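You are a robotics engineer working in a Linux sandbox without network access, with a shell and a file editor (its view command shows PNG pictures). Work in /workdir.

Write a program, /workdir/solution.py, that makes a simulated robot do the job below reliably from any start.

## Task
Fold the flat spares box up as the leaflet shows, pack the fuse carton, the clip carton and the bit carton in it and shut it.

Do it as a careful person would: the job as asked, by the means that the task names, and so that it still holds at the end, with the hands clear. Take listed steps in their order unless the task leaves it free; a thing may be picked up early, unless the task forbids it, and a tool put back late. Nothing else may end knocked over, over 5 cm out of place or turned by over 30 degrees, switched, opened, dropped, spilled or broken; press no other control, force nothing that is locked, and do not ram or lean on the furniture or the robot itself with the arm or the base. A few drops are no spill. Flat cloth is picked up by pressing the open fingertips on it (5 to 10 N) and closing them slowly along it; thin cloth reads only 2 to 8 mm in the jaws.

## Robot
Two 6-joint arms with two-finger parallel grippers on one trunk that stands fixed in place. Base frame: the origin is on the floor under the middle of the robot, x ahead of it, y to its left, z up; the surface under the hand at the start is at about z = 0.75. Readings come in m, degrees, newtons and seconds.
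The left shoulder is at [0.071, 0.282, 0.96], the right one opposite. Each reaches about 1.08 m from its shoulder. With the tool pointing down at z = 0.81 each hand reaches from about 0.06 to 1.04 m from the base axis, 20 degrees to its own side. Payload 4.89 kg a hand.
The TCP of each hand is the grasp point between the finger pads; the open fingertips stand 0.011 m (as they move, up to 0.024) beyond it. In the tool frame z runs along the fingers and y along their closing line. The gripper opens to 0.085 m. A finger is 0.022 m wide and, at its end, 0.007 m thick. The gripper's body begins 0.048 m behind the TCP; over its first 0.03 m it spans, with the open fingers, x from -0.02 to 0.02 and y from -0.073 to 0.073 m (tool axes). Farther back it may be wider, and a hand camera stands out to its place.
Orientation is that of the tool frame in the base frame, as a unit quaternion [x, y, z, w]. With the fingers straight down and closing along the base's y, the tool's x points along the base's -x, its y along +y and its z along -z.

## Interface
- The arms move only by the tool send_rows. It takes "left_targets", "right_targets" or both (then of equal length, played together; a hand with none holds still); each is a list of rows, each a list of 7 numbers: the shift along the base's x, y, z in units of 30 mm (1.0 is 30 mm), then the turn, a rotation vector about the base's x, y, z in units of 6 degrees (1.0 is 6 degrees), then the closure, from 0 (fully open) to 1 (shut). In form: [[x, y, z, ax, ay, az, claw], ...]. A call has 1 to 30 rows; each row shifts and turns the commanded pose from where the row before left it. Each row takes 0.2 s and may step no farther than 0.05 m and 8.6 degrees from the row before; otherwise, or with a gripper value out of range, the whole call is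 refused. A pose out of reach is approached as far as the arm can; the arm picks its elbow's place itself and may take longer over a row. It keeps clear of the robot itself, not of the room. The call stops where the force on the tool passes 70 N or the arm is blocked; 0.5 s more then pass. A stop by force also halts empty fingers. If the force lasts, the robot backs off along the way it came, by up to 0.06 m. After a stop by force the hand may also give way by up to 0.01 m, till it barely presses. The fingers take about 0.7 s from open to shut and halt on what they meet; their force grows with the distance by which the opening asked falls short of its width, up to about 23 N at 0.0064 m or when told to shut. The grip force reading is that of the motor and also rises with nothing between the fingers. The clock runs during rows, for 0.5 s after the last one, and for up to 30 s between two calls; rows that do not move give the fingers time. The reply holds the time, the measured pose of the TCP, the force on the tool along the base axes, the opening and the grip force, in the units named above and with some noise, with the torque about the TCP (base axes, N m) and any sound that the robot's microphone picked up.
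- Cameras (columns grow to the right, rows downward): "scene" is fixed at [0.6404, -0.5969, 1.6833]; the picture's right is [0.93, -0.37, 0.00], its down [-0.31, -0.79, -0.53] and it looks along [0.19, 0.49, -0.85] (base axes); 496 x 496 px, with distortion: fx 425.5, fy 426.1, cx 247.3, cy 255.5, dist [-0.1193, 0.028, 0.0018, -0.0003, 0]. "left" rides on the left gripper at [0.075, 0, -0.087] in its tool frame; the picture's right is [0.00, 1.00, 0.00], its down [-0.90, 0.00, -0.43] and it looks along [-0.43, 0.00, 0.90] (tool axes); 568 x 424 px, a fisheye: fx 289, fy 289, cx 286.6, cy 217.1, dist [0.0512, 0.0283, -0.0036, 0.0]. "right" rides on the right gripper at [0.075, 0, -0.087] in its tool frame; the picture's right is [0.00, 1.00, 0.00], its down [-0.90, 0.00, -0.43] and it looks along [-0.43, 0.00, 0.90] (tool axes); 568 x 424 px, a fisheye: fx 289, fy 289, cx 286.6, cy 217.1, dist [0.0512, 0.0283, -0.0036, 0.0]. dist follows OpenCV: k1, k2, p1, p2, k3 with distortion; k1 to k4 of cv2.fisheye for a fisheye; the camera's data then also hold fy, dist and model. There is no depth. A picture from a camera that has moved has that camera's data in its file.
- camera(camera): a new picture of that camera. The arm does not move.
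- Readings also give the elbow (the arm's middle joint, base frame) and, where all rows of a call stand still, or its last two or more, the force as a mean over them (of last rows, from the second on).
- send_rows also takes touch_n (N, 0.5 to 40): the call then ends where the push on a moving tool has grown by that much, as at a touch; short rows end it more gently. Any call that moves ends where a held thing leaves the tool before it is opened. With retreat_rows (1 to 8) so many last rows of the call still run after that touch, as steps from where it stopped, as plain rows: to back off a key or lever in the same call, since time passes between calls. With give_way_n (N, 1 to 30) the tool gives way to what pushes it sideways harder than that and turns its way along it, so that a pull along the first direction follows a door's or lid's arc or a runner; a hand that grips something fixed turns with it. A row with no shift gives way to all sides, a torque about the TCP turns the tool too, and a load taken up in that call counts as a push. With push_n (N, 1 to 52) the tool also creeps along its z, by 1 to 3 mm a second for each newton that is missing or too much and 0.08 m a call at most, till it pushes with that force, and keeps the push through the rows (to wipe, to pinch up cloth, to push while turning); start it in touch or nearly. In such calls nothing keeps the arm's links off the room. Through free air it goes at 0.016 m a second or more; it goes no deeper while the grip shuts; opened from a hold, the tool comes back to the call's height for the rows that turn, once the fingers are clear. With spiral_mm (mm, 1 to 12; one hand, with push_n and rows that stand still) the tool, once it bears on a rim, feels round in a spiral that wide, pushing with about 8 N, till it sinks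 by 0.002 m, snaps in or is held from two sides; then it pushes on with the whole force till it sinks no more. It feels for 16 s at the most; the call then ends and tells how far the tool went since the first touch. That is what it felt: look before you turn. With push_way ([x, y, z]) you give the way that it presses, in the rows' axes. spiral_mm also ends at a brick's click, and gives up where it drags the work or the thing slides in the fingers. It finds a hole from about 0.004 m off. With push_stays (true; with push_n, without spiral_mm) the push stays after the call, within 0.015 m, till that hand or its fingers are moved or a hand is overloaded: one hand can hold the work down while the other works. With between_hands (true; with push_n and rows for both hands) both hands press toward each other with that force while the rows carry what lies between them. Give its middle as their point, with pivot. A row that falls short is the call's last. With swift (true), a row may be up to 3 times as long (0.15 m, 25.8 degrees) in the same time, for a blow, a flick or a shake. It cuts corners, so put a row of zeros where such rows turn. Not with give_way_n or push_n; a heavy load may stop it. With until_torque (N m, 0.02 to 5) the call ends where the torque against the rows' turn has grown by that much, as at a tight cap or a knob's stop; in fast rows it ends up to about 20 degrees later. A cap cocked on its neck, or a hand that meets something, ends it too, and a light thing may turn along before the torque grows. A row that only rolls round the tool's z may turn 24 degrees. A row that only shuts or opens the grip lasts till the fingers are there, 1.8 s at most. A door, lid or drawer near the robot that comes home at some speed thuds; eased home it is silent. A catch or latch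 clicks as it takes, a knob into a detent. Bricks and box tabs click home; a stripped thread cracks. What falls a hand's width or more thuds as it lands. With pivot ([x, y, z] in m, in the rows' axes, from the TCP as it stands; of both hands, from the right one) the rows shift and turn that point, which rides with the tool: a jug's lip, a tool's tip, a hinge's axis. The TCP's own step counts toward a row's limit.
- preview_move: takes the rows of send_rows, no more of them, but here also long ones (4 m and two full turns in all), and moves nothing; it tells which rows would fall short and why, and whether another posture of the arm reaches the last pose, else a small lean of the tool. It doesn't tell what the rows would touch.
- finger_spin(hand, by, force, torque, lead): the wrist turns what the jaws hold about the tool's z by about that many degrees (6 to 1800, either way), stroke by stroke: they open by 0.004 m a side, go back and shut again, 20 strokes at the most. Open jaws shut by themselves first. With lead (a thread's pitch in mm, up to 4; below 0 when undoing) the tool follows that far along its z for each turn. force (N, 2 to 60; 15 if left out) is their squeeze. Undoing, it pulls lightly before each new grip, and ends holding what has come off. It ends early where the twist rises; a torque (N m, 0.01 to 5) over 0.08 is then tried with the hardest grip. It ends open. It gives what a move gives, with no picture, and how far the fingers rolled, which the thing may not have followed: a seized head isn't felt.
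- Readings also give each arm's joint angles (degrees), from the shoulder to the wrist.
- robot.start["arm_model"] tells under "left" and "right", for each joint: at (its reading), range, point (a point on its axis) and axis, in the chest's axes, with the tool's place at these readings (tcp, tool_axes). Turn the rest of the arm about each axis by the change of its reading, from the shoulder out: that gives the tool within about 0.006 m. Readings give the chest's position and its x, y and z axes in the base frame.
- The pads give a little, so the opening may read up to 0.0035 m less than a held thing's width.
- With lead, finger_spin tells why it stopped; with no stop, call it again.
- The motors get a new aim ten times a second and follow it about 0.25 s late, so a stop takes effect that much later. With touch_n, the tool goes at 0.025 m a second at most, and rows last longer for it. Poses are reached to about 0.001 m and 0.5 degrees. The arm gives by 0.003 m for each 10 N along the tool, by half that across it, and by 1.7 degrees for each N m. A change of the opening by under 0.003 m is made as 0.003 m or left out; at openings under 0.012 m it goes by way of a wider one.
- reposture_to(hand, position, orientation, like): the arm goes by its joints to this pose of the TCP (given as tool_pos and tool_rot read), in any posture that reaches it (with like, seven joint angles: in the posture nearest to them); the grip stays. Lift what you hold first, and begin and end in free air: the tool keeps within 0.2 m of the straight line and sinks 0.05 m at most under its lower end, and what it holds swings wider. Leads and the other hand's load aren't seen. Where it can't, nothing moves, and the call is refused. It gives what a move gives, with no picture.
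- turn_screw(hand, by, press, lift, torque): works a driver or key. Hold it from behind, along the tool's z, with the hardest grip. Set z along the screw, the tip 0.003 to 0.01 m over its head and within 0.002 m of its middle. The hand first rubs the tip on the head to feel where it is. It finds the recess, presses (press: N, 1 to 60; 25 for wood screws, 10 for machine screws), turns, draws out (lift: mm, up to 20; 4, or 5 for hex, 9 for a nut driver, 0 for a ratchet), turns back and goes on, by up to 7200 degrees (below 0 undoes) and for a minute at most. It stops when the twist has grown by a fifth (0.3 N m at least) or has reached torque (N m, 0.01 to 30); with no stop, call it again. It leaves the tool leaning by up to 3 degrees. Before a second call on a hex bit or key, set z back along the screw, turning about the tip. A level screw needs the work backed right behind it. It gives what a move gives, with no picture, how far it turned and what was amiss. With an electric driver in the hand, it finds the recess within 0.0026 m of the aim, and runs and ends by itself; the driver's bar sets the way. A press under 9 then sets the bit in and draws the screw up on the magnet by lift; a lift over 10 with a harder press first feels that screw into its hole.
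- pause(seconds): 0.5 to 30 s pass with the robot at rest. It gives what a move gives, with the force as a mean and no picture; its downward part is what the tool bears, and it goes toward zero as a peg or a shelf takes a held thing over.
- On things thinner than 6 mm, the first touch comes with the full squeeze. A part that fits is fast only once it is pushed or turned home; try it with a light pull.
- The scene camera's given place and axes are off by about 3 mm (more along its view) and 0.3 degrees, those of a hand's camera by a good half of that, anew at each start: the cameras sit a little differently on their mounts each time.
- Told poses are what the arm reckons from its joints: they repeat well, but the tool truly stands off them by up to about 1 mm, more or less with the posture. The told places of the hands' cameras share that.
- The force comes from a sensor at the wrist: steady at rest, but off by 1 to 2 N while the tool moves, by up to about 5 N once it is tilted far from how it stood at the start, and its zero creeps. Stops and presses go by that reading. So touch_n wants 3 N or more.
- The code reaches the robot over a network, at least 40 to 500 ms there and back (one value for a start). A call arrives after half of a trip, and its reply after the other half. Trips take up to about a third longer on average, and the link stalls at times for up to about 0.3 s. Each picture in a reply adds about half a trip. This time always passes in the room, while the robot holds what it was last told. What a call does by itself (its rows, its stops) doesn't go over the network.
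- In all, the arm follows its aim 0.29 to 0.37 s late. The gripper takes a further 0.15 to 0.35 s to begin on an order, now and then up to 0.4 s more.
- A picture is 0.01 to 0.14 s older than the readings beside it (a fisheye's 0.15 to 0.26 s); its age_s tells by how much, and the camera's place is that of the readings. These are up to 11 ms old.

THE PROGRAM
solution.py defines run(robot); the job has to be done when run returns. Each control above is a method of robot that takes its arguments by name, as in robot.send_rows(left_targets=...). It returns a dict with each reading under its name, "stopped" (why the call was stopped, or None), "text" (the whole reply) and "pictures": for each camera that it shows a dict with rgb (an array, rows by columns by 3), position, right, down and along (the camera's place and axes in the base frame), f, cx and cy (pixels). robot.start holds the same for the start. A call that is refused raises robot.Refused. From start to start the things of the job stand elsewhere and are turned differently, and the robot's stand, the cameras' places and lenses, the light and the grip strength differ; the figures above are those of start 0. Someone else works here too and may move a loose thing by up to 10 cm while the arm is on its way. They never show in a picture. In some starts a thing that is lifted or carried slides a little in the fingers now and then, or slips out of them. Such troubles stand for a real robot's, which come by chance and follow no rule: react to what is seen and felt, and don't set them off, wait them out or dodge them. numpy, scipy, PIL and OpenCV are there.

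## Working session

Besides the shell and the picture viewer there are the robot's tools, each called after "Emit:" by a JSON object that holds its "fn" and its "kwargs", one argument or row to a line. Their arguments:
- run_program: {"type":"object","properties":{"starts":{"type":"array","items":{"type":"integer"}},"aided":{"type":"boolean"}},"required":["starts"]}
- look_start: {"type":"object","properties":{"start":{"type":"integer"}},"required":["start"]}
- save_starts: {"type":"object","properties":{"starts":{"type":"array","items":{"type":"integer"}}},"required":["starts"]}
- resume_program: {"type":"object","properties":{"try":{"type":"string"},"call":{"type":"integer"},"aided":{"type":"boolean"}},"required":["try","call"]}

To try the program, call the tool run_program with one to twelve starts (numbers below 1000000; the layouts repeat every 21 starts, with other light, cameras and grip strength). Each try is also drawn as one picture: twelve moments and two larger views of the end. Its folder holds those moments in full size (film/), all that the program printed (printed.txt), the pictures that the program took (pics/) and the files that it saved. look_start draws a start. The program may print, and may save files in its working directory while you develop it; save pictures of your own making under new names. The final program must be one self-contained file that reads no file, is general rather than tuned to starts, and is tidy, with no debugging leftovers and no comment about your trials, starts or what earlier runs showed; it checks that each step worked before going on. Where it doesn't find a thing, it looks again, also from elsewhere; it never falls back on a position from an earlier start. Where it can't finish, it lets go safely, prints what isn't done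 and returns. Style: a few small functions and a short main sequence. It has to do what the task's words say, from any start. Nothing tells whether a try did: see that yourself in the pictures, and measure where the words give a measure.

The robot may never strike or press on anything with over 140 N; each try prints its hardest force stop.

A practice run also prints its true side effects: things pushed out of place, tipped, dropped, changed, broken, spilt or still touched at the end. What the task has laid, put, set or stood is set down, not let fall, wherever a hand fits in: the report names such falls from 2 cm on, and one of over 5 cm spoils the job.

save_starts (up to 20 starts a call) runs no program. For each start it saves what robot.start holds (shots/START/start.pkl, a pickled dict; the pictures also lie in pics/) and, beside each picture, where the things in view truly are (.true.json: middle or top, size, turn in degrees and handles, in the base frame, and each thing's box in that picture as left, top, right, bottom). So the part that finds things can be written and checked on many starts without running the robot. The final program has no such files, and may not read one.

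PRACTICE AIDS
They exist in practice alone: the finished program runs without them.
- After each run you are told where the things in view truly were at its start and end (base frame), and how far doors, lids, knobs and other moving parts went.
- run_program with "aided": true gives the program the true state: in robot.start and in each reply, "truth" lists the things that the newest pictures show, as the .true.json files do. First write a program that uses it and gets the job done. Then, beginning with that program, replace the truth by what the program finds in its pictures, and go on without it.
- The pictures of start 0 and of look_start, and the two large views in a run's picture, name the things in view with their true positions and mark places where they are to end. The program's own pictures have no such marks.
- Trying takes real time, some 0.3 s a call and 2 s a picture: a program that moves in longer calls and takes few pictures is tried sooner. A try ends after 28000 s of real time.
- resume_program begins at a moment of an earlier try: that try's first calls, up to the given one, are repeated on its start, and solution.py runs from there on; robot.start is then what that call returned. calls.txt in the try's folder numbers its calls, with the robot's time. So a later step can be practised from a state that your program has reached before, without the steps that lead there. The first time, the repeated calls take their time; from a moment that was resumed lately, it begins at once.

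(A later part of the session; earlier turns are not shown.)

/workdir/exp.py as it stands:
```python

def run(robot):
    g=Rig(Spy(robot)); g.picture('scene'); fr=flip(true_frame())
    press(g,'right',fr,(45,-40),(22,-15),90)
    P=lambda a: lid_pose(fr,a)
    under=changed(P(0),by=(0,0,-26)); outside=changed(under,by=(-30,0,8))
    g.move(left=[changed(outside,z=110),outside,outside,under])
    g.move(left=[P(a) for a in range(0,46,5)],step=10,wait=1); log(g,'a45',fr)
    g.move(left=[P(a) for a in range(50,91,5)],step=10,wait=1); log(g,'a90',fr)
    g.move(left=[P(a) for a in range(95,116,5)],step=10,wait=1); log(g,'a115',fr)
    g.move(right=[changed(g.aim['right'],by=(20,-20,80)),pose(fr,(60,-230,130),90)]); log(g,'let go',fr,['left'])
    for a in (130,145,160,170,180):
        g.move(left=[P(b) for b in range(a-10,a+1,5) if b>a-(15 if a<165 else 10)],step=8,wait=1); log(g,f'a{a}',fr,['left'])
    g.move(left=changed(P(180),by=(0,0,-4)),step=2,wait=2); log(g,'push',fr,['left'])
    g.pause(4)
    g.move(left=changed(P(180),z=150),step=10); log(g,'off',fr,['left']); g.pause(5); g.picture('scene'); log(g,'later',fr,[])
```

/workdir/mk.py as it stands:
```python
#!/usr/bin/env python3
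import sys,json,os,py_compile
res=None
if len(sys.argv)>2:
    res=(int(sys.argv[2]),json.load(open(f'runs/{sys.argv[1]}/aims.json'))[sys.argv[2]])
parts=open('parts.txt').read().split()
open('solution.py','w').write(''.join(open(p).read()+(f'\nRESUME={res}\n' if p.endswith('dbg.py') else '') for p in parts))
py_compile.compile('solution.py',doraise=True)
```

Emit:
{"fn": "resume_program", "kwargs": {
  "try": "023_start2",
  "call": 104,
  "aided": true
}}

```text
start 2: the program ran to its end; ended at 359 s after 18 calls; force stops 0; side effects: none; picture: runs/024_start2/film.png
truly, at the start (base frame, m): flat spares box middle [0.739, -0.137, 0.751], turned -1.0 degrees; fuse carton middle [0.627, 0.305, 0.769], turned -98.0 degrees; flat spares box inside top [0.739, -0.135, 0.753], turned -1.0 degrees; clip carton middle [0.709, 0.298, 0.769], turned -94.0 degrees; bit carton middle [0.79, 0.292, 0.768], turned -90.0 degrees; flat spares box left side middle [0.628, -0.134, 0.751], turned to 0.0 degrees (shut 90.0, open 0.0); flat spares box left front ear middle [0.626, -0.247, 0.751], turned to -0.0 degrees (shut 90.0, open 0.0); flat spares box left back ear middle [0.631, -0.024, 0.751], turned to 0.0 degrees (shut 90.0, open 0.0); spares board middle [0.709, 0.298, 0.754], turned -94.0 degrees; flat spares box front wall middle [0.737, -0.248, 0.751], turned to -0.0 degrees (shut 90.0, open 0.0); flat spares box wall top middle [0.736, -0.276, 0.751], turned to -0.0 degrees (shut 90.0, open 0.0); flat spares box back wall middle [0.742, -0.026, 0.751], turned to -0.0 degrees (shut 90.0, open 0.0); flat spares box inner wall middle [0.735, -0.303, 0.751], turned to -0.0 degrees (shut 90.0, open 0.0); flat spares box left lid wing middle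 [0.643, 0.086, 0.751], turned to 0.0 degrees (shut 90.0, open 0.0); flat spares box lid flap middle [0.746, 0.182, 0.751], turned to 0.0 degrees (shut 90.0, open 0.0); steel parts dish middle [0.68, 0.64, 0.762], turned -90.0 degrees
truly, at the end (base frame, m): flat spares box middle [0.813, -0.092, 0.752], turned 80.0 degrees; fuse carton middle [0.627, 0.305, 0.769], turned -98.0 degrees; flat spares box inside top [0.811, -0.092, 0.753], turned 80.0 degrees; clip carton middle [0.709, 0.298, 0.769], turned -94.0 degrees; bit carton middle [0.79, 0.292, 0.768], turned -90.0 degrees; flat spares box right side middle [0.828, -0.007, 0.776], turned to 89.9 degrees (shut 90.0, open 0.0); flat spares box right back ear middle [0.736, -0.018, 0.776], turned to 80.0 degrees (shut 90.0, open 0.0); flat spares box wall top middle [0.895, -0.106, 0.8], turned to 95.0 degrees (shut 90.0, open 0.0); flat spares box left back ear middle [0.716, -0.136, 0.776], turned to 80.4 degrees (shut 90.0, open 0.0); flat spares box right lid wing middle [0.653, 0.017, 0.833], turned to 96.5 degrees (shut 90.0, open 0.0); flat spares box left side middle [0.798, -0.177, 0.776], turned to 89.9 degrees (shut 90.0, open 0.0); flat spares box inner wall middle [0.892, -0.106, 0.776], turned to 84.2 degrees (shut 90.0, open 0.0); flat spares box front wall middle [0.899, -0.107, 0.776], turned to 89.4 degrees (shut 90.0, open 0.0); flat spares box back wall middle [0.703, -0.073, 0.754], turned to 6.0 degrees (shut 90.0, open 0.0); flat spares box lid middle [0.627, -0.06, 0.819], turned to 43.3 degrees (shut 90.0, open 0.0); flat spares box lid flap middle [0.591, -0.053, 0.892], turned to 96.3 degrees (shut 90.0, open 0.0)
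truly, parts that move: flat spares box left side turns from 90 (shut) to 0 (open) degrees: 0 at the start, 0 to 90.5 on the way, 89.9 at the end; flat spares box left front ear turns from 90 (shut) to 0 (open) degrees: -0 at the start, -0 to 89.8 on the way, 89.6 at the end; flat spares box left back ear turns from 90 (shut) to 0 (open) degrees: 0 at the start, 0 to 138.7 on the way, 80.4 at the end; flat spares box front wall turns from 90 (shut) to 0 (open) degrees: -0 at the start, -0 to 90.3 on the way, 89.4 at the end; flat spares box wall top turns from 90 (shut) to 0 (open) degrees: -0 at the start, -0 to 95.4 on the way, 95 at the end; flat spares box back wall turns from 90 (shut) to 0 (open) degrees: -0 at the start, -1.7 to 6 on the way, 6 at the end; flat spares box inner wall turns from 90 (shut) to 0 (open) degrees: -0 at the start, -0 to 102.3 on the way, 84.2 at the end; flat spares box left lid wing turns from 90 (shut) to 0 (open) degrees: 0 at the start, 0 to 160.4 on the way, 94.3 at the end
  5 a45       l[-231.9   19.4  134.7]g0 f[0.9 0.2 0.7] r[ 54.2 -39.9  20.6]g0 f[ 4.9 -0.2 46.2] box(1,0,10,h-180,t7) L=90 R=90 lf=90 lb=80 F=90 T=95 I=84 lid=27 lw=94 rw=96 fl=96
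  6 a90       l[-93.2  19.1 193.3]g0 f[ 1.  -0.1  1.2] r[ 53.7 -39.9  20.5]g0 f[ 3.  -0.6 46.6] box(1,1,11,h179,t7) L=90 R=90 lf=90 lb=80 F=90 T=95 I=84 lid=85 lw=94 rw=96 fl=96
  7 a115      l[-31.6  19.3 181.7]g0 f[ 0.  -1.3  3.3] r[ 53.2 -39.8  20.9]g0 f[ 0.7 -0.6 46.8] box(1,1,10,h179,t6) L=90 R=90 lf=90 lb=139 F=89 T=95 I=84 lid=93 lw=104 rw=104 fl=96
  8 let go    l[-30.4  18.9 180.4]g0 f[ 1.7 -0.3  1.2] box(87,-11,1,h170,t0) L=90 R=90 lf=90 lb=80 rb=80 B=6 lid=43 lw=94 rw=96 fl=96
  9 a130      l[  1.8  19.2 161.2]g0 f[ 0.7 -0.4  1. ] box(87,-11,1,h170,t0) L=90 R=90 lf=90 lb=80 rb=80 B=6 lid=43 lw=94 rw=96 fl=96
 10 a145      l[ 26.8  19.4 134.9]g0 f[ 0.7 -0.3  0.7] box(87,-11,1,h170,t0) L=90 R=90 lb=80 rb=80 T=95 I=84 B=6 lid=43 lw=94 rw=96 fl=96
 11 a160      l[ 44.2  19.3 102.2]g0 f[ 0.2 -0.1  0.2] box(87,-11,1,h170,t0) L=90 R=90 lb=80 rb=80 F=89 T=95 I=84 B=6 lid=43 lw=94 rw=96 fl=96
 12 a170      l[52.  19.4 77.7]g0 f[ 0.1  0.4 -0.5] box(87,-11,1,h170,t0) L=90 R=90 lf=90 lb=80 rb=80 F=89 T=95 I=84 B=6 lid=43 lw=94 rw=96
 13 a180      l[62.  18.9 52.2]g0 f[ 0.1  0.4 -0.3] box(87,-11,1,h170,t0) L=90 R=90 lf=90 lb=80 rb=80 F=89 T=95 I=84 B=6 lid=43 lw=94 rw=96
 14 push      l[62.1 19.3 48.2]g0 f[0.5 0.1 0. ] box(87,-11,1,h170,t0) L=90 R=90 lf=90 lb=80 rb=80 F=89 T=95 I=84 B=6 lid=43 lw=94 rw=96
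 16 off       l[ 62.1  19.3 150.5]g0 f[-0.1  0.4 -0.5] box(87,-11,1,h170,t0) L=90 R=90 lb=80 rb=80 F=89 T=95 I=84 B=6 lid=43 rw=96 fl=96
 18 later     box(87,-11,1,h170,t0) L=90 R=90 lb=80 rb=80 F=89 T=95 I=84 B=6 lid=43 rw=96 fl=96
```

```bash
cd /workdir && sed -i "s/press(g,'right',fr,(45,-40),(22,-15),90)/press(g,'right',fr,(35,-10),(20,0),180)/; s/g.move(right=\[changed(g.aim\['right'\],by=(20,-20,80)),pose(fr,(60,-230,130),90)\])/g.move(right=[changed(g.aim['right'],by=(10,0,40)),changed(g.aim['right'],by=(40,0,85)),pose(fr,(100,-230,130),180)])/" exp.py && ./mk.py
```

```text
(no output)
```

Emit:
{"fn": "resume_program", "kwargs": {
  "try": "023_start2",
  "call": 104,
  "aided": true
}}

```text
start 2: the program ran to its end; ended at 380 s after 23 calls; force stops 0; side effects: spares box lid is still touched; picture: runs/025_start2/film.png
truly, at the start (base frame, m): flat spares box middle [0.739, -0.137, 0.751], turned -1.0 degrees; fuse carton middle [0.627, 0.305, 0.769], turned -98.0 degrees; flat spares box inside top [0.739, -0.135, 0.753], turned -1.0 degrees; clip carton middle [0.709, 0.298, 0.769], turned -94.0 degrees; bit carton middle [0.79, 0.292, 0.768], turned -90.0 degrees; flat spares box left side middle [0.628, -0.134, 0.751], turned to 0.0 degrees (shut 90.0, open 0.0); flat spares box left front ear middle [0.626, -0.247, 0.751], turned to -0.0 degrees (shut 90.0, open 0.0); flat spares box left back ear middle [0.631, -0.024, 0.751], turned to 0.0 degrees (shut 90.0, open 0.0); spares board middle [0.709, 0.298, 0.754], turned -94.0 degrees; flat spares box front wall middle [0.737, -0.248, 0.751], turned to -0.0 degrees (shut 90.0, open 0.0); flat spares box wall top middle [0.736, -0.276, 0.751], turned to -0.0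 degrees (shut 90.0, open 0.0); flat spares box back wall middle [0.742, -0.026, 0.751], turned to -0.0 degrees (shut 90.0, open 0.0); flat spares box inner wall middle [0.735, -0.303, 0.751], turned to -0.0 degrees (shut 90.0, open 0.0); flat spares box left lid wing middle [0.643, 0.086, 0.751], turned to 0.0 degrees (shut 90.0, open 0.0); flat spares box lid flap middle [0.746, 0.182, 0.751], turned to 0.0 degrees (shut 90.0, open 0.0); steel parts dish middle [0.68, 0.64, 0.762], turned -90.0 degrees
truly, at the end (base frame, m): flat spares box middle [0.775, -0.082, 0.767], turned 89.0 degrees; fuse carton middle [0.627, 0.305, 0.769], turned -98.0 degrees; flat spares box inside top [0.774, -0.082, 0.769], turned 89.0 degrees; clip carton middle [0.709, 0.298, 0.769], turned -94.0 degrees; bit carton middle [0.79, 0.292, 0.768], turned -90.0 degrees; flat spares box lid flap middle [0.545, -0.078, 0.929], turned to 96.3 degrees (shut 90.0, open 0.0); flat spares box wall top middle [0.866, -0.084, 0.801], turned to 82.6 degrees (shut 90.0, open 0.0); flat spares box inner wall middle [0.858, -0.084, 0.778], turned to 96.5 degrees (shut 90.0, open 0.0); flat spares box front wall middle [0.865, -0.084, 0.776], turned to 89.5 degrees (shut 90.0, open 0.0); flat spares box left side middle [0.778, -0.169, 0.791], turned to 88.8 degrees (shut 90.0, open 0.0); flat spares box right side middle [0.781, 0.005, 0.791], turned to 88.8 degrees (shut 90.0, open 0.0); flat spares box lid middle [0.587, -0.079, 0.859], turned to 23.3 degrees (shut 90.0, open 0.0); flat spares box left back ear middle [0.692, -0.141, 0.807], turned to 79.5 degrees (shut 90.0, open 0.0); flat spares box right lid wing middle [0.599, 0.001, 0.874], turned to 96.3 degrees (shut 90.0, open 0.0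); flat spares box right back ear middle [0.694, -0.021, 0.807], turned to 79.8 degrees (shut 90.0, open 0.0); flat spares box back wall middle [0.667, -0.081, 0.792], turned to 11.7 degrees (shut 90.0, open 0.0)
truly, parts that move: flat spares box left side turns from 90 (shut) to 0 (open) degrees: 0 at the start, 0 to 90.4 on the way, 88.8 at the end; flat spares box left front ear turns from 90 (shut) to 0 (open) degrees: -0 at the start, -0 to -0 on the way, -0 at the end; flat spares box left back ear turns from 90 (shut) to 0 (open) degrees: 0 at the start, 0 to 80.7 on the way, 79.5 at the end; flat spares box front wall turns from 90 (shut) to 0 (open) degrees: -0 at the start, -0 to 89.5 on the way, 89.5 at the end; flat spares box wall top turns from 90 (shut) to 0 (open) degrees: -0 at the start, -0 to 82.6 on the way, 82.6 at the end; flat spares box back wall turns from 90 (shut) to 0 (open) degrees: -0 at the start, -0 to 11.7 on the way, 11.7 at the end; flat spares box inner wall turns from 90 (shut) to 0 (open) degrees: -0 at the start, -0 to 96.5 on the way, 96.5 at the end; flat spares box left lid wing turns from 90 (shut) to 0 (open) degrees: 0 at the start, 0 to 94.2 on the way, 94.2 at the end
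 would meet the other arm; short by 0.01 m and 0.0 degrees)
  7 a115      l[-201.    19.3  160.9]g0 f[ 1.1 -0.3  0.6] r[36.2 -9.5  5.5]g0 f[-3.9 -1.6 19.8] box(0,0,0,h-180,t0) L=89 R=89 lb=81 rb=81 F=89 T=83 I=96 lid=42 lw=94 rw=96 fl=96
   !8 right hand out of reach, approached as far as the arm can: row 4 (row 4: the arm would meet the other arm; short by 0.027 m and 0.0 degrees)
  8 let go    l[-200.3   19.3  160.6]g0 f[ 1.5 -0.4  1. ] box(48,-1,16,h179,t10) L=89 R=89 lb=80 rb=80 F=89 T=83 I=96 B=12 lid=23 rw=96 fl=96
   !9 left hand out of reach, approached as far as the arm can: row 1 (row 1: the arm would meet the other arm; short by 0.008 m and 0.0 degrees)
  9 a130      l[-200.3   19.3  160.6]g0 f[ 1.6 -0.5  0.6] box(48,-1,16,h179,t10) L=89 R=89 lb=80 rb=80 F=89 T=83 I=96 B=12 lid=23 rw=96 fl=96
   !10 left hand out of reach, approached as far as the arm can: row 1 (row 1: the arm would meet the other arm; short by 0.008 m and 1.0 degrees)
 10 a145      l[-200.3   19.3  160.6]g0 f[ 1.7 -0.4  1.1] box(48,-1,16,h179,t10) L=89 R=89 lb=80 rb=80 F=89 T=83 I=96 B=12 lid=23 rw=96 fl=96
   !11 left hand out of reach, approached as far as the arm can: row 1 (row 1: the arm would meet the other arm; short by 0.008 m and 1.0 degrees)
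 11 a160      l[-200.3   19.3  160.6]g0 f[ 1.7 -0.3  0.8] box(49,-1,16,h179,t10) L=89 R=89 lb=80 rb=80 F=89 T=83 I=96 B=12 lid=23 rw=96 fl=96
   !12 left hand out of reach, approached as far as the arm can: row 1 (row 1: the arm would meet the other arm; short by 0.008 m and 1.0 degrees)
 12 a170      l[-200.3   19.3  160.6]g0 f[ 1.6 -0.3  0.9] box(49,-1,16,h179,t10) L=89 R=89 lb=80 rb=80 F=89 T=83 I=96 B=12 lid=23 rw=96 fl=96
   !13 left hand out of reach, approached as far as the arm can: row 1 (row 1: the arm would meet the other arm; short by 0.008 m and 1.0 degrees)
 13 a180      l[-200.3   19.3  160.6]g0 f[ 1.5 -0.4  0.9] box(49,-1,16,h179,t10) L=89 R=89 lb=80 rb=80 F=89 T=83 I=96 B=12 lid=23 rw=96 fl=96
 19 push      l[-200.3   19.3  160.6]g0 f[ 1.6 -0.4  0.8] box(49,-1,16,h179,t10) L=89 R=89 lb=80 rb=80 F=90 T=83 I=96 B=12 lid=23 rw=96 fl=96
   !21 left hand out of reach, approached as far as the arm can: row 1 (row 1: the arm would meet the other arm; short by 0.009 m and 0.0 degrees)
 21 off       l[-200.3   19.3  160.6]g0 f[ 1.4 -0.2  0.9] box(49,-1,16,h179,t10) L=89 R=89 lb=80 rb=80 F=90 T=83 I=96 B=12 lid=23 rw=96 fl=96
 23 later     box(49,-1,16,h179,t10) L=89 R=89 lb=80 rb=80 F=90 T=83 I=96 B=12 lid=23 rw=96 fl=96
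```

```bash
cd /workdir && head -8 runs/025_start2/printed.txt | cut -c1-300; ls runs/025_start2/film
```

```text
  5 a45       l[-232.    19.5  135.2]g0 f[1.3 0.  0.5] r[36.1 -9.5  5.5]g0 f[-4.2 -1.8 19.7] box(0,0,0,h-180,t0) L=89 R=89 lb=80 rb=80 F=89 T=83 I=96 lid=31 lw=94 rw=96 fl=96
   !6 left hand out of reach, approached as far as the arm can: row 6 (row 6: the arm would meet the other arm; short by 0.009 m and 0.0 degrees)
  6 a90       l[-200.8   19.4  160.8]g0 f[ 1.3 -0.3  0.3] r[36.1 -9.5  5.5]g0 f[-4.  -2.  19.8] box(0,0,0,h-180,t0) L=89 R=89 lb=81 rb=81 F=89 T=83 I=96 lid=43 lw=94 rw=96 fl=96
   !7 left hand out of reach, approached as far as the arm can: row 1 (row 1: the arm would meet the other arm; short by 0.01 m and 0.0 degrees)
  7 a115      l[-201.    19.3  160.9]g0 f[ 1.1 -0.3  0.6] r[36.2 -9.5  5.5]g0 f[-3.9 -1.6 19.8] box(0,0,0,h-180,t0) L=89 R=89 lb=81 rb=81 F=89 T=83 I=96 lid=42 lw=94 rw=96 fl=96
   !8 right hand out of reach, approached as far as the arm can: row 4 (row 4: the arm would meet the other arm; short by 0.027 m and 0.0 degrees)
  8 let go    l[-200.3   19.3  160.6]g0 f[ 1.5 -0.4  1. ] box(48,-1,16,h179,t10) L=89 R=89 lb=80 rb=80 F=89 T=83 I=96 B=12 lid=23 rw=96 fl=96
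   !9 left hand out of reach, approached as far as the arm can: row 1 (row 1: the arm would meet the other arm; short by 0.008 m and 0.0 degrees)
00_300s.png
01_304s.png
02_304s.png
03_323s.png
04_323s.png
05_346s.png
06_346s.png
07_367s.png
08_367s.png
09_380s.png
10_380s.png
11_380s.png
```

View /workdir/runs/025_start2/film.png

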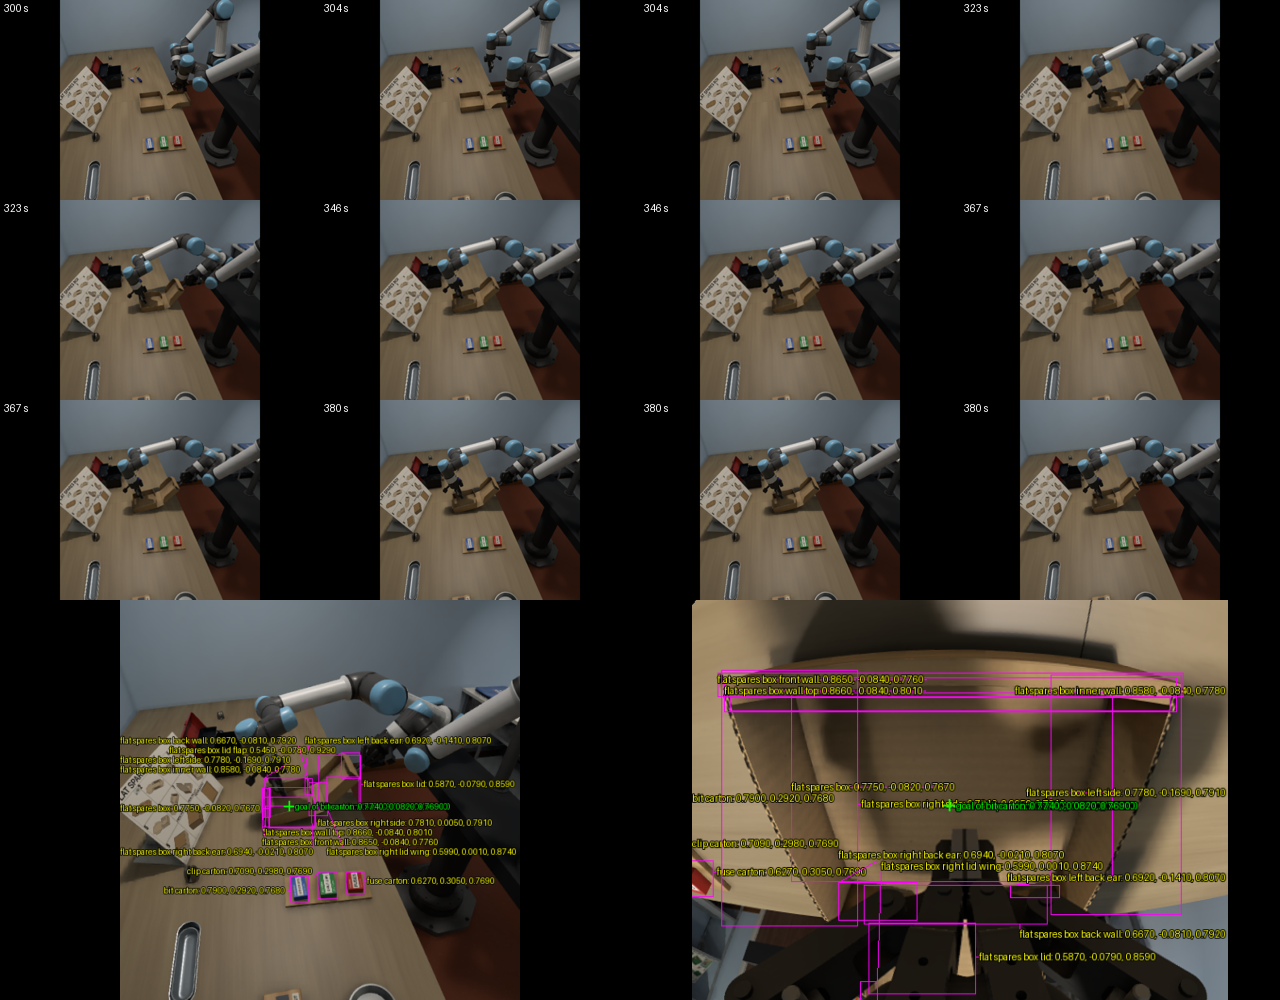

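```bash
cd /workdir; ls; cat parts.txt; wc -l src/* steps.py exp.py
```

```text
__pycache__
exp.py
mk.py
parts.txt
pics
runs
shots
solution.py
src
start0
steps.py
v
src/rig.py src/dbg.py steps.py exp.py   26 src/cam.py
   45 src/dbg.py
   26 src/lib0.py
   81 src/lib1.py
    8 src/rect.py
  132 src/rig.py
   76 steps.py
   16 exp.py
  410 total
```

```bash
cd /workdir; cat src/rig.py src/dbg.py; cat mk.py
```

```text
import cv2
import numpy as np
from scipy.spatial.transform import Rotation

# Lengths are in mm and angles in degrees; heights count from the table top.
TABLE = 750.0
HANDS = ("left", "right")
SIDE = {"left": 1, "right": -1}
OTHER = {"left": "right", "right": "left"}
DOWN = Rotation.from_quat([0, 1, 0, 0])


class Failed(Exception):
    """A step did not work and cannot be made good."""


def way(angle):
    return np.array([np.cos(np.radians(angle)), np.sin(np.radians(angle))])


def turned(xy, angle):
    c, s = way(angle)
    return np.asarray(xy, float) @ np.array([[c, s], [-s, c]])


def wrap(angle):
    return (angle + 180) % 360 - 180


def to_base(frame, points):
    """Points of a frame (x, y, heading) that lies on the table, in the robot's axes."""
    points = np.array(points, float)
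    points[..., :2] = turned(points[..., :2], frame[2]) + frame[:2]
    return points


def to_frame(frame, points):
    points = np.array(points, float)
    points[..., :2] = turned(points[..., :2] - frame[:2], -frame[2])
    return points


# A pose is [x, y, z of the middle of the fingertips, lean of the wrist toward x and y, spin, gap].
def attitude(p):
    lean = Rotation.from_rotvec([-p[4], p[3], 0], degrees=True)
    return lean * Rotation.from_euler("z", p[5], degrees=True) * DOWN


def tip_reach(gap):
    """How far the fingertips stand beyond the TCP."""
    return np.sqrt(57.5 ** 2 - (gap / 2 - 5.7) ** 2) - 33


def tcp(p):
    return p[:3] - attitude(p).apply([0, 0, tip_reach(p[6])])


def pose(frame, point, spin=0, lean=(0, 0), gap=0, off=0):
    """The pose that puts the fingertip spot `off` along the closing line at a point of the frame."""
    p = np.array([*to_base(frame, point), *turned(lean, frame[2]), spin + frame[2], gap], float)
    p[:3] -= attitude(p).apply([0, off, 0])
    return p


def changed(p, z=None, gap=None, by=(0, 0, 0)):
    p = p.copy()
    p[:3] += by
    p[2] = p[2] if z is None else z
    p[6] = p[6] if gap is None else gap
    return p


class Rig:
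    """Both arms, led through lists of poses."""

    def __init__(self, robot):
        self.robot = robot
        self.reply = robot.start
        self.heard = ""
        self.aim = {h: np.zeros(7) for h in HANDS}
        self.aim = {h: self.at(h) for h in HANDS}

    def at(self, hand):
        turn = Rotation.from_quat(self.reply[hand + "_tool_rot"])
        gap = 1000 * self.reply[hand + "_finger_gap"]
        along = turn.apply([0, 0, 1])
        tip = 1000 * np.array(self.reply[hand + "_tool_pos"]) + along * tip_reach(gap) - [0, 0, TABLE]
        lean = -along[:2] / (np.hypot(*along[:2]) + 1e-9) * np.degrees(np.arccos(np.clip(-along[2], -1, 1)))
        p = np.array([*tip, *lean, self.aim[hand][5], gap])
        p[5] += (attitude(p).inv() * turn).as_rotvec(degrees=True) @ [0, 0, -1]
        return p

    def force(self, hand):
        return np.array(self.reply[hand + "_ft_force"])

    def move(self, step=40, turn=8, wait=0, touch=None, **paths):
        """Lead the hands through their poses together; tells why they stopped, if they did."""
        paths = {h: np.atleast_2d(p) for h, p in paths.items()}
        track = {h: [self.aim[h]] for h in paths}
        for i in range(max(map(len, paths.values()))):
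            legs = {h: (track[h][-1], p[min(i, len(p) - 1)]) for h, p in paths.items()}
            n = max(max(np.linalg.norm(tcp(b) - tcp(a)) / step, (np.hypot(*(b - a)[3:5]) + abs(b - a)[5]) / turn, 1)
                    for a, b in legs.values())
            for h, (a, b) in legs.items():
                track[h] += list(np.linspace(a, b, int(np.ceil(n - 1e-6)) + 1)[1:])
        track = {h: t + t[-1:] * wait for h, t in track.items()}
        extra = {"touch_n": touch} if touch else {}
        for i in range(0, max(map(len, track.values())) - 1, 30):
            part = {h: t[i:i + 31] for h, t in track.items()}
            rows = {h + "_targets": list(map(self.row, t, t[1:])) for h, t in part.items()}
            self.reply = self.robot.send_rows(**rows, **extra)
            self.heard += self.reply["text"]
            self.aim.update({h: t[-1] for h, t in part.items()})
            if self.reply["stopped"]:
                self.aim = {h: changed(self.at(h), gap=self.aim[h][6]) for h in HANDS}
                return self.reply["stopped"]
            if "out of reach" in self.reply["text"]:
                self.aim.update({h: changed(self.at(h), gap=self.aim[h][6]) for h in part})
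                return "out of reach"
        return None

    @staticmethod
    def row(a, b):
        turn = (attitude(b) * attitude(a).inv()).as_rotvec(degrees=True)
        return [float(v) for v in (*(tcp(b) - tcp(a)) / 30, *turn / 6, np.clip(1 - b[6] / 85, 0, 1))]

    def pause(self, seconds):
        self.reply = self.robot.pause(seconds=seconds)

    def picture(self, camera):
        return self.robot.camera(camera=camera)["pictures"][camera]


# ---------------------------------------------------------------- development aids
np.set_printoptions(precision=1,suppress=True,linewidth=200)
TRUTH={}; FRESH=set(); NCALL=[0]
AB={'left side':'L','right side':'R','left front ear':'lf','right front ear':'rf','left back ear':'lb','right back ear':'rb','front wall':'F','wall top':'T','inner wall':'I','back wall':'B','lid':'lid','left lid wing':'lw','right lid wing':'rw','lid flap':'fl'}
def _note(r):
    FRESH.clear()
    for t in r.get('truth') or []:
        n=t['name'].replace('flat spares box','').strip() or 'box'; TRUTH[n]=t; FRESH.add(n)
class Spy:
    def __init__(s,robot): s._r=robot; s.start=robot.start; s.Refused=robot.Refused; _note(robot.start)
    def __getattr__(s,n):
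        f=getattr(s._r,n)
        def call(**k):
            r=f(**k); NCALL[0]+=1; _note(r)
            if n!='camera':
                ex=[l for l in r['text'].split('\n') if l and not any(l.startswith(a) for a in ('time_s','left_','right_','chest','left joints allow','right joints allow','stops so far'))]
                if ex: print(f'   !{NCALL[0]}',' | '.join(ex)[:260])
            return r
        return call
def true_frame():
    b=TRUTH['box']; return np.array([b['centre'][0]*1000,b['centre'][1]*1000,wrap(b['yaw']+90)])
def log(g,tag,fr=None,hands=HANDS):
    fr=np.zeros(3) if fr is None else fr
    o=f'{NCALL[0]:3d} {tag:9s}'
    for h in hands:
        p=g.at(h); f=g.force(h); f[:2]=turned(f[:2],-fr[2]); o+=f' {h[0]}{to_frame(fr,p[:3])}g{p[6]:.0f} f{f}'
    if 'box' in FRESH:
        b=TRUTH['box']; t=true_frame(); o+=' box(%.0f,%.0f,%.0f,h%.0f,t%.0f)'%(*to_frame(fr,t[:2]),b['centre'][2]*1000-751,wrap(t[2]-fr[2]),b['tilt'])
    o+=' '+' '.join(f"{a}={TRUTH[n]['now']:.0f}" for n,a in AB.items() if n in FRESH and abs(TRUTH[n]['now'])>1.5)
    print(o)

import json
AIMS={}
_move=Rig.move; _init=Rig.__init__; _pause=Rig.pause
def _keep(g):
    AIMS[NCALL[0]]={h:[float(v) for v in g.aim[h]] for h in HANDS}; json.dump(AIMS,open('aims.json','w'))
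def _m(g,*a,**k):
    r=_move(g,*a,**k); _keep(g); return r
def _p(g,*a,**k):
    _pause(g,*a,**k); _keep(g)
def _i(g,robot):
    _init(g,robot)
    if RESUME: g.aim={h:np.array(v) for h,v in RESUME[1].items()}; NCALL[0]=RESUME[0]
Rig.move=_m; Rig.__init__=_i; Rig.pause=_p
#!/usr/bin/env python3
import sys,json,os,py_compile
res=None
if len(sys.argv)>2:
    res=(int(sys.argv[2]),json.load(open(f'runs/{sys.argv[1]}/aims.json'))[sys.argv[2]])
parts=open('parts.txt').read().split()
open('solution.py','w').write(''.join(open(p).read()+(f'\nRESUME={res}\n' if p.endswith('dbg.py') else '') for p in parts))
py_compile.compile('solution.py',doraise=True)
```

```bash
cd /workdir; cat steps.py exp.py; cat src/cam.py src/rect.py
```

```text
EDGES={(739,-137):500,(644,-203):500,(780,-180):650}
def press(g,hand,fr,point,lean,spin=0):
    p=pose(fr,(*point,0),spin,lean)
    g.move(**{hand:[changed(p,z=110),changed(p,z=12)]}); g.move(**{hand:changed(p,z=-7+np.abs(attitude(p).as_matrix()[2,:2])@[11,7.5])},step=5)
def lift_off(g,hand,fr):
    g.move(**{hand:changed(g.aim[hand],z=110)})
def carry(g,fr,goal):
    s=1 if fr[2]>0 else -1
    front,back=('right','left') if s>0 else ('left','right')
    def cage(f,slack,z):
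        return {front:pose(f,(-151.5-slack,-s*(95.5+slack),z),-90*s),back:pose(f,(148+slack*.6,s*(115+1.4*slack),z),-90*s)}
    g.move(**cage(fr,7,100)); g.move(**cage(fr,7,10)); g.move(**cage(fr,7,-2),step=4); log(g,'down',fr)
    g.move(**cage(fr,0,-2),step=3); log(g,'caged',fr)
    path=[cage(fr+(goal-fr)*t,0,-2) for t in np.linspace(0,1,31)[1:]]
    g.move(**{h:[p[h] for p in path] for h in HANDS}); log(g,'carried',goal)
    g.move(**cage(goal,4,0),step=3); g.move(**cage(goal,4,110)); log(g,'free',goal)
def side(g,hand,fr):
    s=SIDE[hand]
    def at(a,r=35):
        lean=45 if a<110 else 45-(a-110)*.5
        c,n=way(a)
        return pose(fr,(-62,s*(86.5+r*c+1.4*n),1.4+r*n-1.4*c),0,(0,s*lean),0,-7.5*s)
    out=pose(fr,(-62,s*160,-22),0,(0,s*45),0,-7.5*s)
    g.move(**{hand:[changed(out,z=110),out,changed(at(0),z=-22)]})
    g.move(**{hand:[at(a) for a in range(-10,171,10)]},step=8); g.pause(6); log(g,'side',fr,[hand])
    g.move(**{hand:[at(a) for a in (155,140,125,110,95,80,70)]+[changed(at(70),z=110)]}); log(g,'side rest',fr,[])
def ear(g,hand,fr,e):
    s=SIDE[hand]
    def at(a,z=20,r=40):
        c,n=way(a); off=1.4+7.5*abs(n)+11*abs(c)
        return pose(fr,(e*(83.2+r*c+off*n),s*(87+off*c-r*n),z),-90*s)
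    g.move(**{hand:[at(-45,110),at(-45)]})
    g.move(**{hand:[at(a) for a in range(-30,141,10)]},step=10); g.pause(3); pass
    g.move(**{hand:[at(a) for a in (120,105,90,75,55)]+[at(55,110)]}); log(g,'ear rest',fr,[])
def park(g,hand,fr):
    return pose(fr,(0,SIDE[hand]*230,130))

def roll_pose(fr,f,phi,y,gap=0):
    """f: front wall angle, phi: inner wall's angle to it"""
    lean=float(np.interp(phi,[35,100],[35,0]))
    t=min(90,.55*phi)
    if phi==0:
        c,n=way(f); x,z=-86.6-85*c-1.4*n,1.4+85*n-1.4*c
    else:
        c,n=way(phi); ct,st=way(t)
        x,z=-86.6+6.9*st+32*n-1.4*c,50.4+6.9*ct+32*c+1.4*n
    return pose(fr,(x,y,z),-90,(-lean,0),0,float(np.interp(phi+lean,[80,100],[7.5,-7.5])))
def front_pose(fr,f,phi,y):
    """f: front wall angle, phi: inner wall's angle to it"""
    lean=float(np.interp(phi,[35,100],[35,0]))
    t=float(np.interp(phi,[0,90,150,180],[0,55,65,90]))
    if phi==0:
        c,n=way(f); x,z=-86.6-85*c-1.4*n,1.4+85*n-1.4*c
    else:
        c,n=way(phi); ct,st=way(t)
        x,z=-86.6+6.9*st+32*n-1.4*c,50.4+6.9*ct+32*c+1.4*n
    gap=46 if phi<=90 else min(46,x+89)
    return pose(fr,(x,y,z),-90,(-lean,0),gap,gap/2+float(np.interp(phi+lean,[80,100],[7.5,0])))
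def crease(g,hand,fr,hinge,out,r,top,hold=5,back=70):
    """Fold an overhanging panel up from below; out: direction of the panel."""
    o=way(out); spin=(out-90+45*SIDE[hand]+90)%180-90-45*SIDE[hand]
    def at(a):
        c,n=way(a); lean=o*float(np.interp(a,[110,170],[45,15]))
        p=pose(fr,(*(hinge+o*(r*c+1.4*n)),1.4+r*n-1.4*c),spin,lean)
        up=attitude(p).apply([0,7.5,0])
        return changed(p,by=-up*np.sign(up[2]))
    under=changed(at(0),by=(0,0,-24)); outside=changed(under,by=(*turned(o,fr[2])*26,8))
    g.move(**{hand:[changed(outside,z=110),outside,outside,under]})
    g.move(**{hand:[at(a) for a in (*range(-10,top,10),top)]},step=8); g.pause(hold); log(g,'held',fr,[hand])
    g.move(**{hand:[at(a) for a in (*range(top-15,back,-15),back)]+[changed(at(back),z=110)]}); log(g,'rest',fr,[])
def flip(fr): return np.array([fr[0],fr[1],wrap(fr[2]+180)])
def lid_pose(fr,a,y=20,d=148):
    c,n=way(a); lean=float(np.interp(a,[110,165],[45,0]))
    r,z=(d+49,1.4) if a<=90 else (d,50.4)
    p=pose(fr,(-86.6-r*c-1.4*n,y,z+r*n-1.4*c),-90,(-lean,0))
    return changed(p,by=-attitude(p).apply([0,7.5,0])*np.interp(a+lean,[170,180],[1,0]))

def run(robot):
    g=Rig(Spy(robot)); g.picture('scene'); fr=flip(true_frame())
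    press(g,'right',fr,(35,-10),(20,0),180)
    P=lambda a: lid_pose(fr,a)
    under=changed(P(0),by=(0,0,-26)); outside=changed(under,by=(-30,0,8))
    g.move(left=[changed(outside,z=110),outside,outside,under])
    g.move(left=[P(a) for a in range(0,46,5)],step=10,wait=1); log(g,'a45',fr)
    g.move(left=[P(a) for a in range(50,91,5)],step=10,wait=1); log(g,'a90',fr)
    g.move(left=[P(a) for a in range(95,116,5)],step=10,wait=1); log(g,'a115',fr)
    g.move(right=[changed(g.aim['right'],by=(10,0,40)),changed(g.aim['right'],by=(40,0,85)),pose(fr,(100,-230,130),180)]); log(g,'let go',fr,['left'])
    for a in (130,145,160,170,180):
        g.move(left=[P(b) for b in range(a-10,a+1,5) if b>a-(15 if a<165 else 10)],step=8,wait=1); log(g,f'a{a}',fr,['left'])
    g.move(left=changed(P(180),by=(0,0,-4)),step=2,wait=2); log(g,'push',fr,['left'])
    g.pause(4)
    g.move(left=changed(P(180),z=150),step=10); log(g,'off',fr,['left']); g.pause(5); g.picture('scene'); log(g,'later',fr,[])
import numpy as np, cv2, json, pickle
def rays(c, px):
    px=np.asarray(px,float).reshape(-1,1,2)
    K=np.array([[c['f'],0,c['cx']],[0,c['fy'],c['cy']],[0,0,1]])
    d=np.array(c['dist'],float)
    u=(cv2.fisheye.undistortPoints(px,K,d) if c['model']=='fisheye' else cv2.undistortPoints(px,K,d)).reshape(-1,2)
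    return u[:,:1]*np.array(c['right'])+u[:,1:]*np.array(c['down'])+np.array(c['along'])
def onz(c,px,z):
    r=rays(c,px); p=np.array(c['position'])
    return p+r*((z-p[2])/r[:,2:])
def proj(c,P):
    P=np.asarray(P,float); sh=P.shape[:-1]
    q=(P.reshape(-1,3)-np.array(c['position']))@np.array([c['right'],c['down'],c['along']]).T
    d=c['dist']
    if c['model']=='fisheye':
        r=np.hypot(q[:,0],q[:,1])+1e-12; t=np.arctan2(r,q[:,2]); t2=t*t
        s=t*(1+t2*(d[0]+t2*(d[1]+t2*(d[2]+t2*d[3]))))/r
        x,y=q[:,0]*s,q[:,1]*s
    else:
        a,b=q[:,0]/q[:,2],q[:,1]/q[:,2]; r2=a*a+b*b
        k=1+r2*(d[0]+r2*(d[1]+r2*d[4]))
        x=a*k+2*d[2]*a*b+d[3]*(r2+2*a*a); y=b*k+d[2]*(r2+2*b*b)+2*d[3]*a*b
    return np.stack([c['f']*x+c['cx'],c['fy']*y+c['cy']],-1).reshape(*sh,2)
def load(p):
    from PIL import Image
    c=json.load(open(p+'.json')); c['rgb']=np.array(Image.open(p+'.png').convert('RGB')); return c
import sys; sys.path.insert(0,'/workdir/src')
from cam import *
from PIL import Image
def plane_view(c,o,u,v,ur,vr,res):
    us=np.arange(ur[0],ur[1],res); vs=np.arange(vr[1],vr[0],-res)
    P=np.array(o)+us[None,:,None]*np.array(u)+vs[:,None,None]*np.array(v)
    px=proj(c,P).astype(np.float32)
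    return cv2.remap(c['rgb'],px[...,0],px[...,1],cv2.INTER_CUBIC)
```

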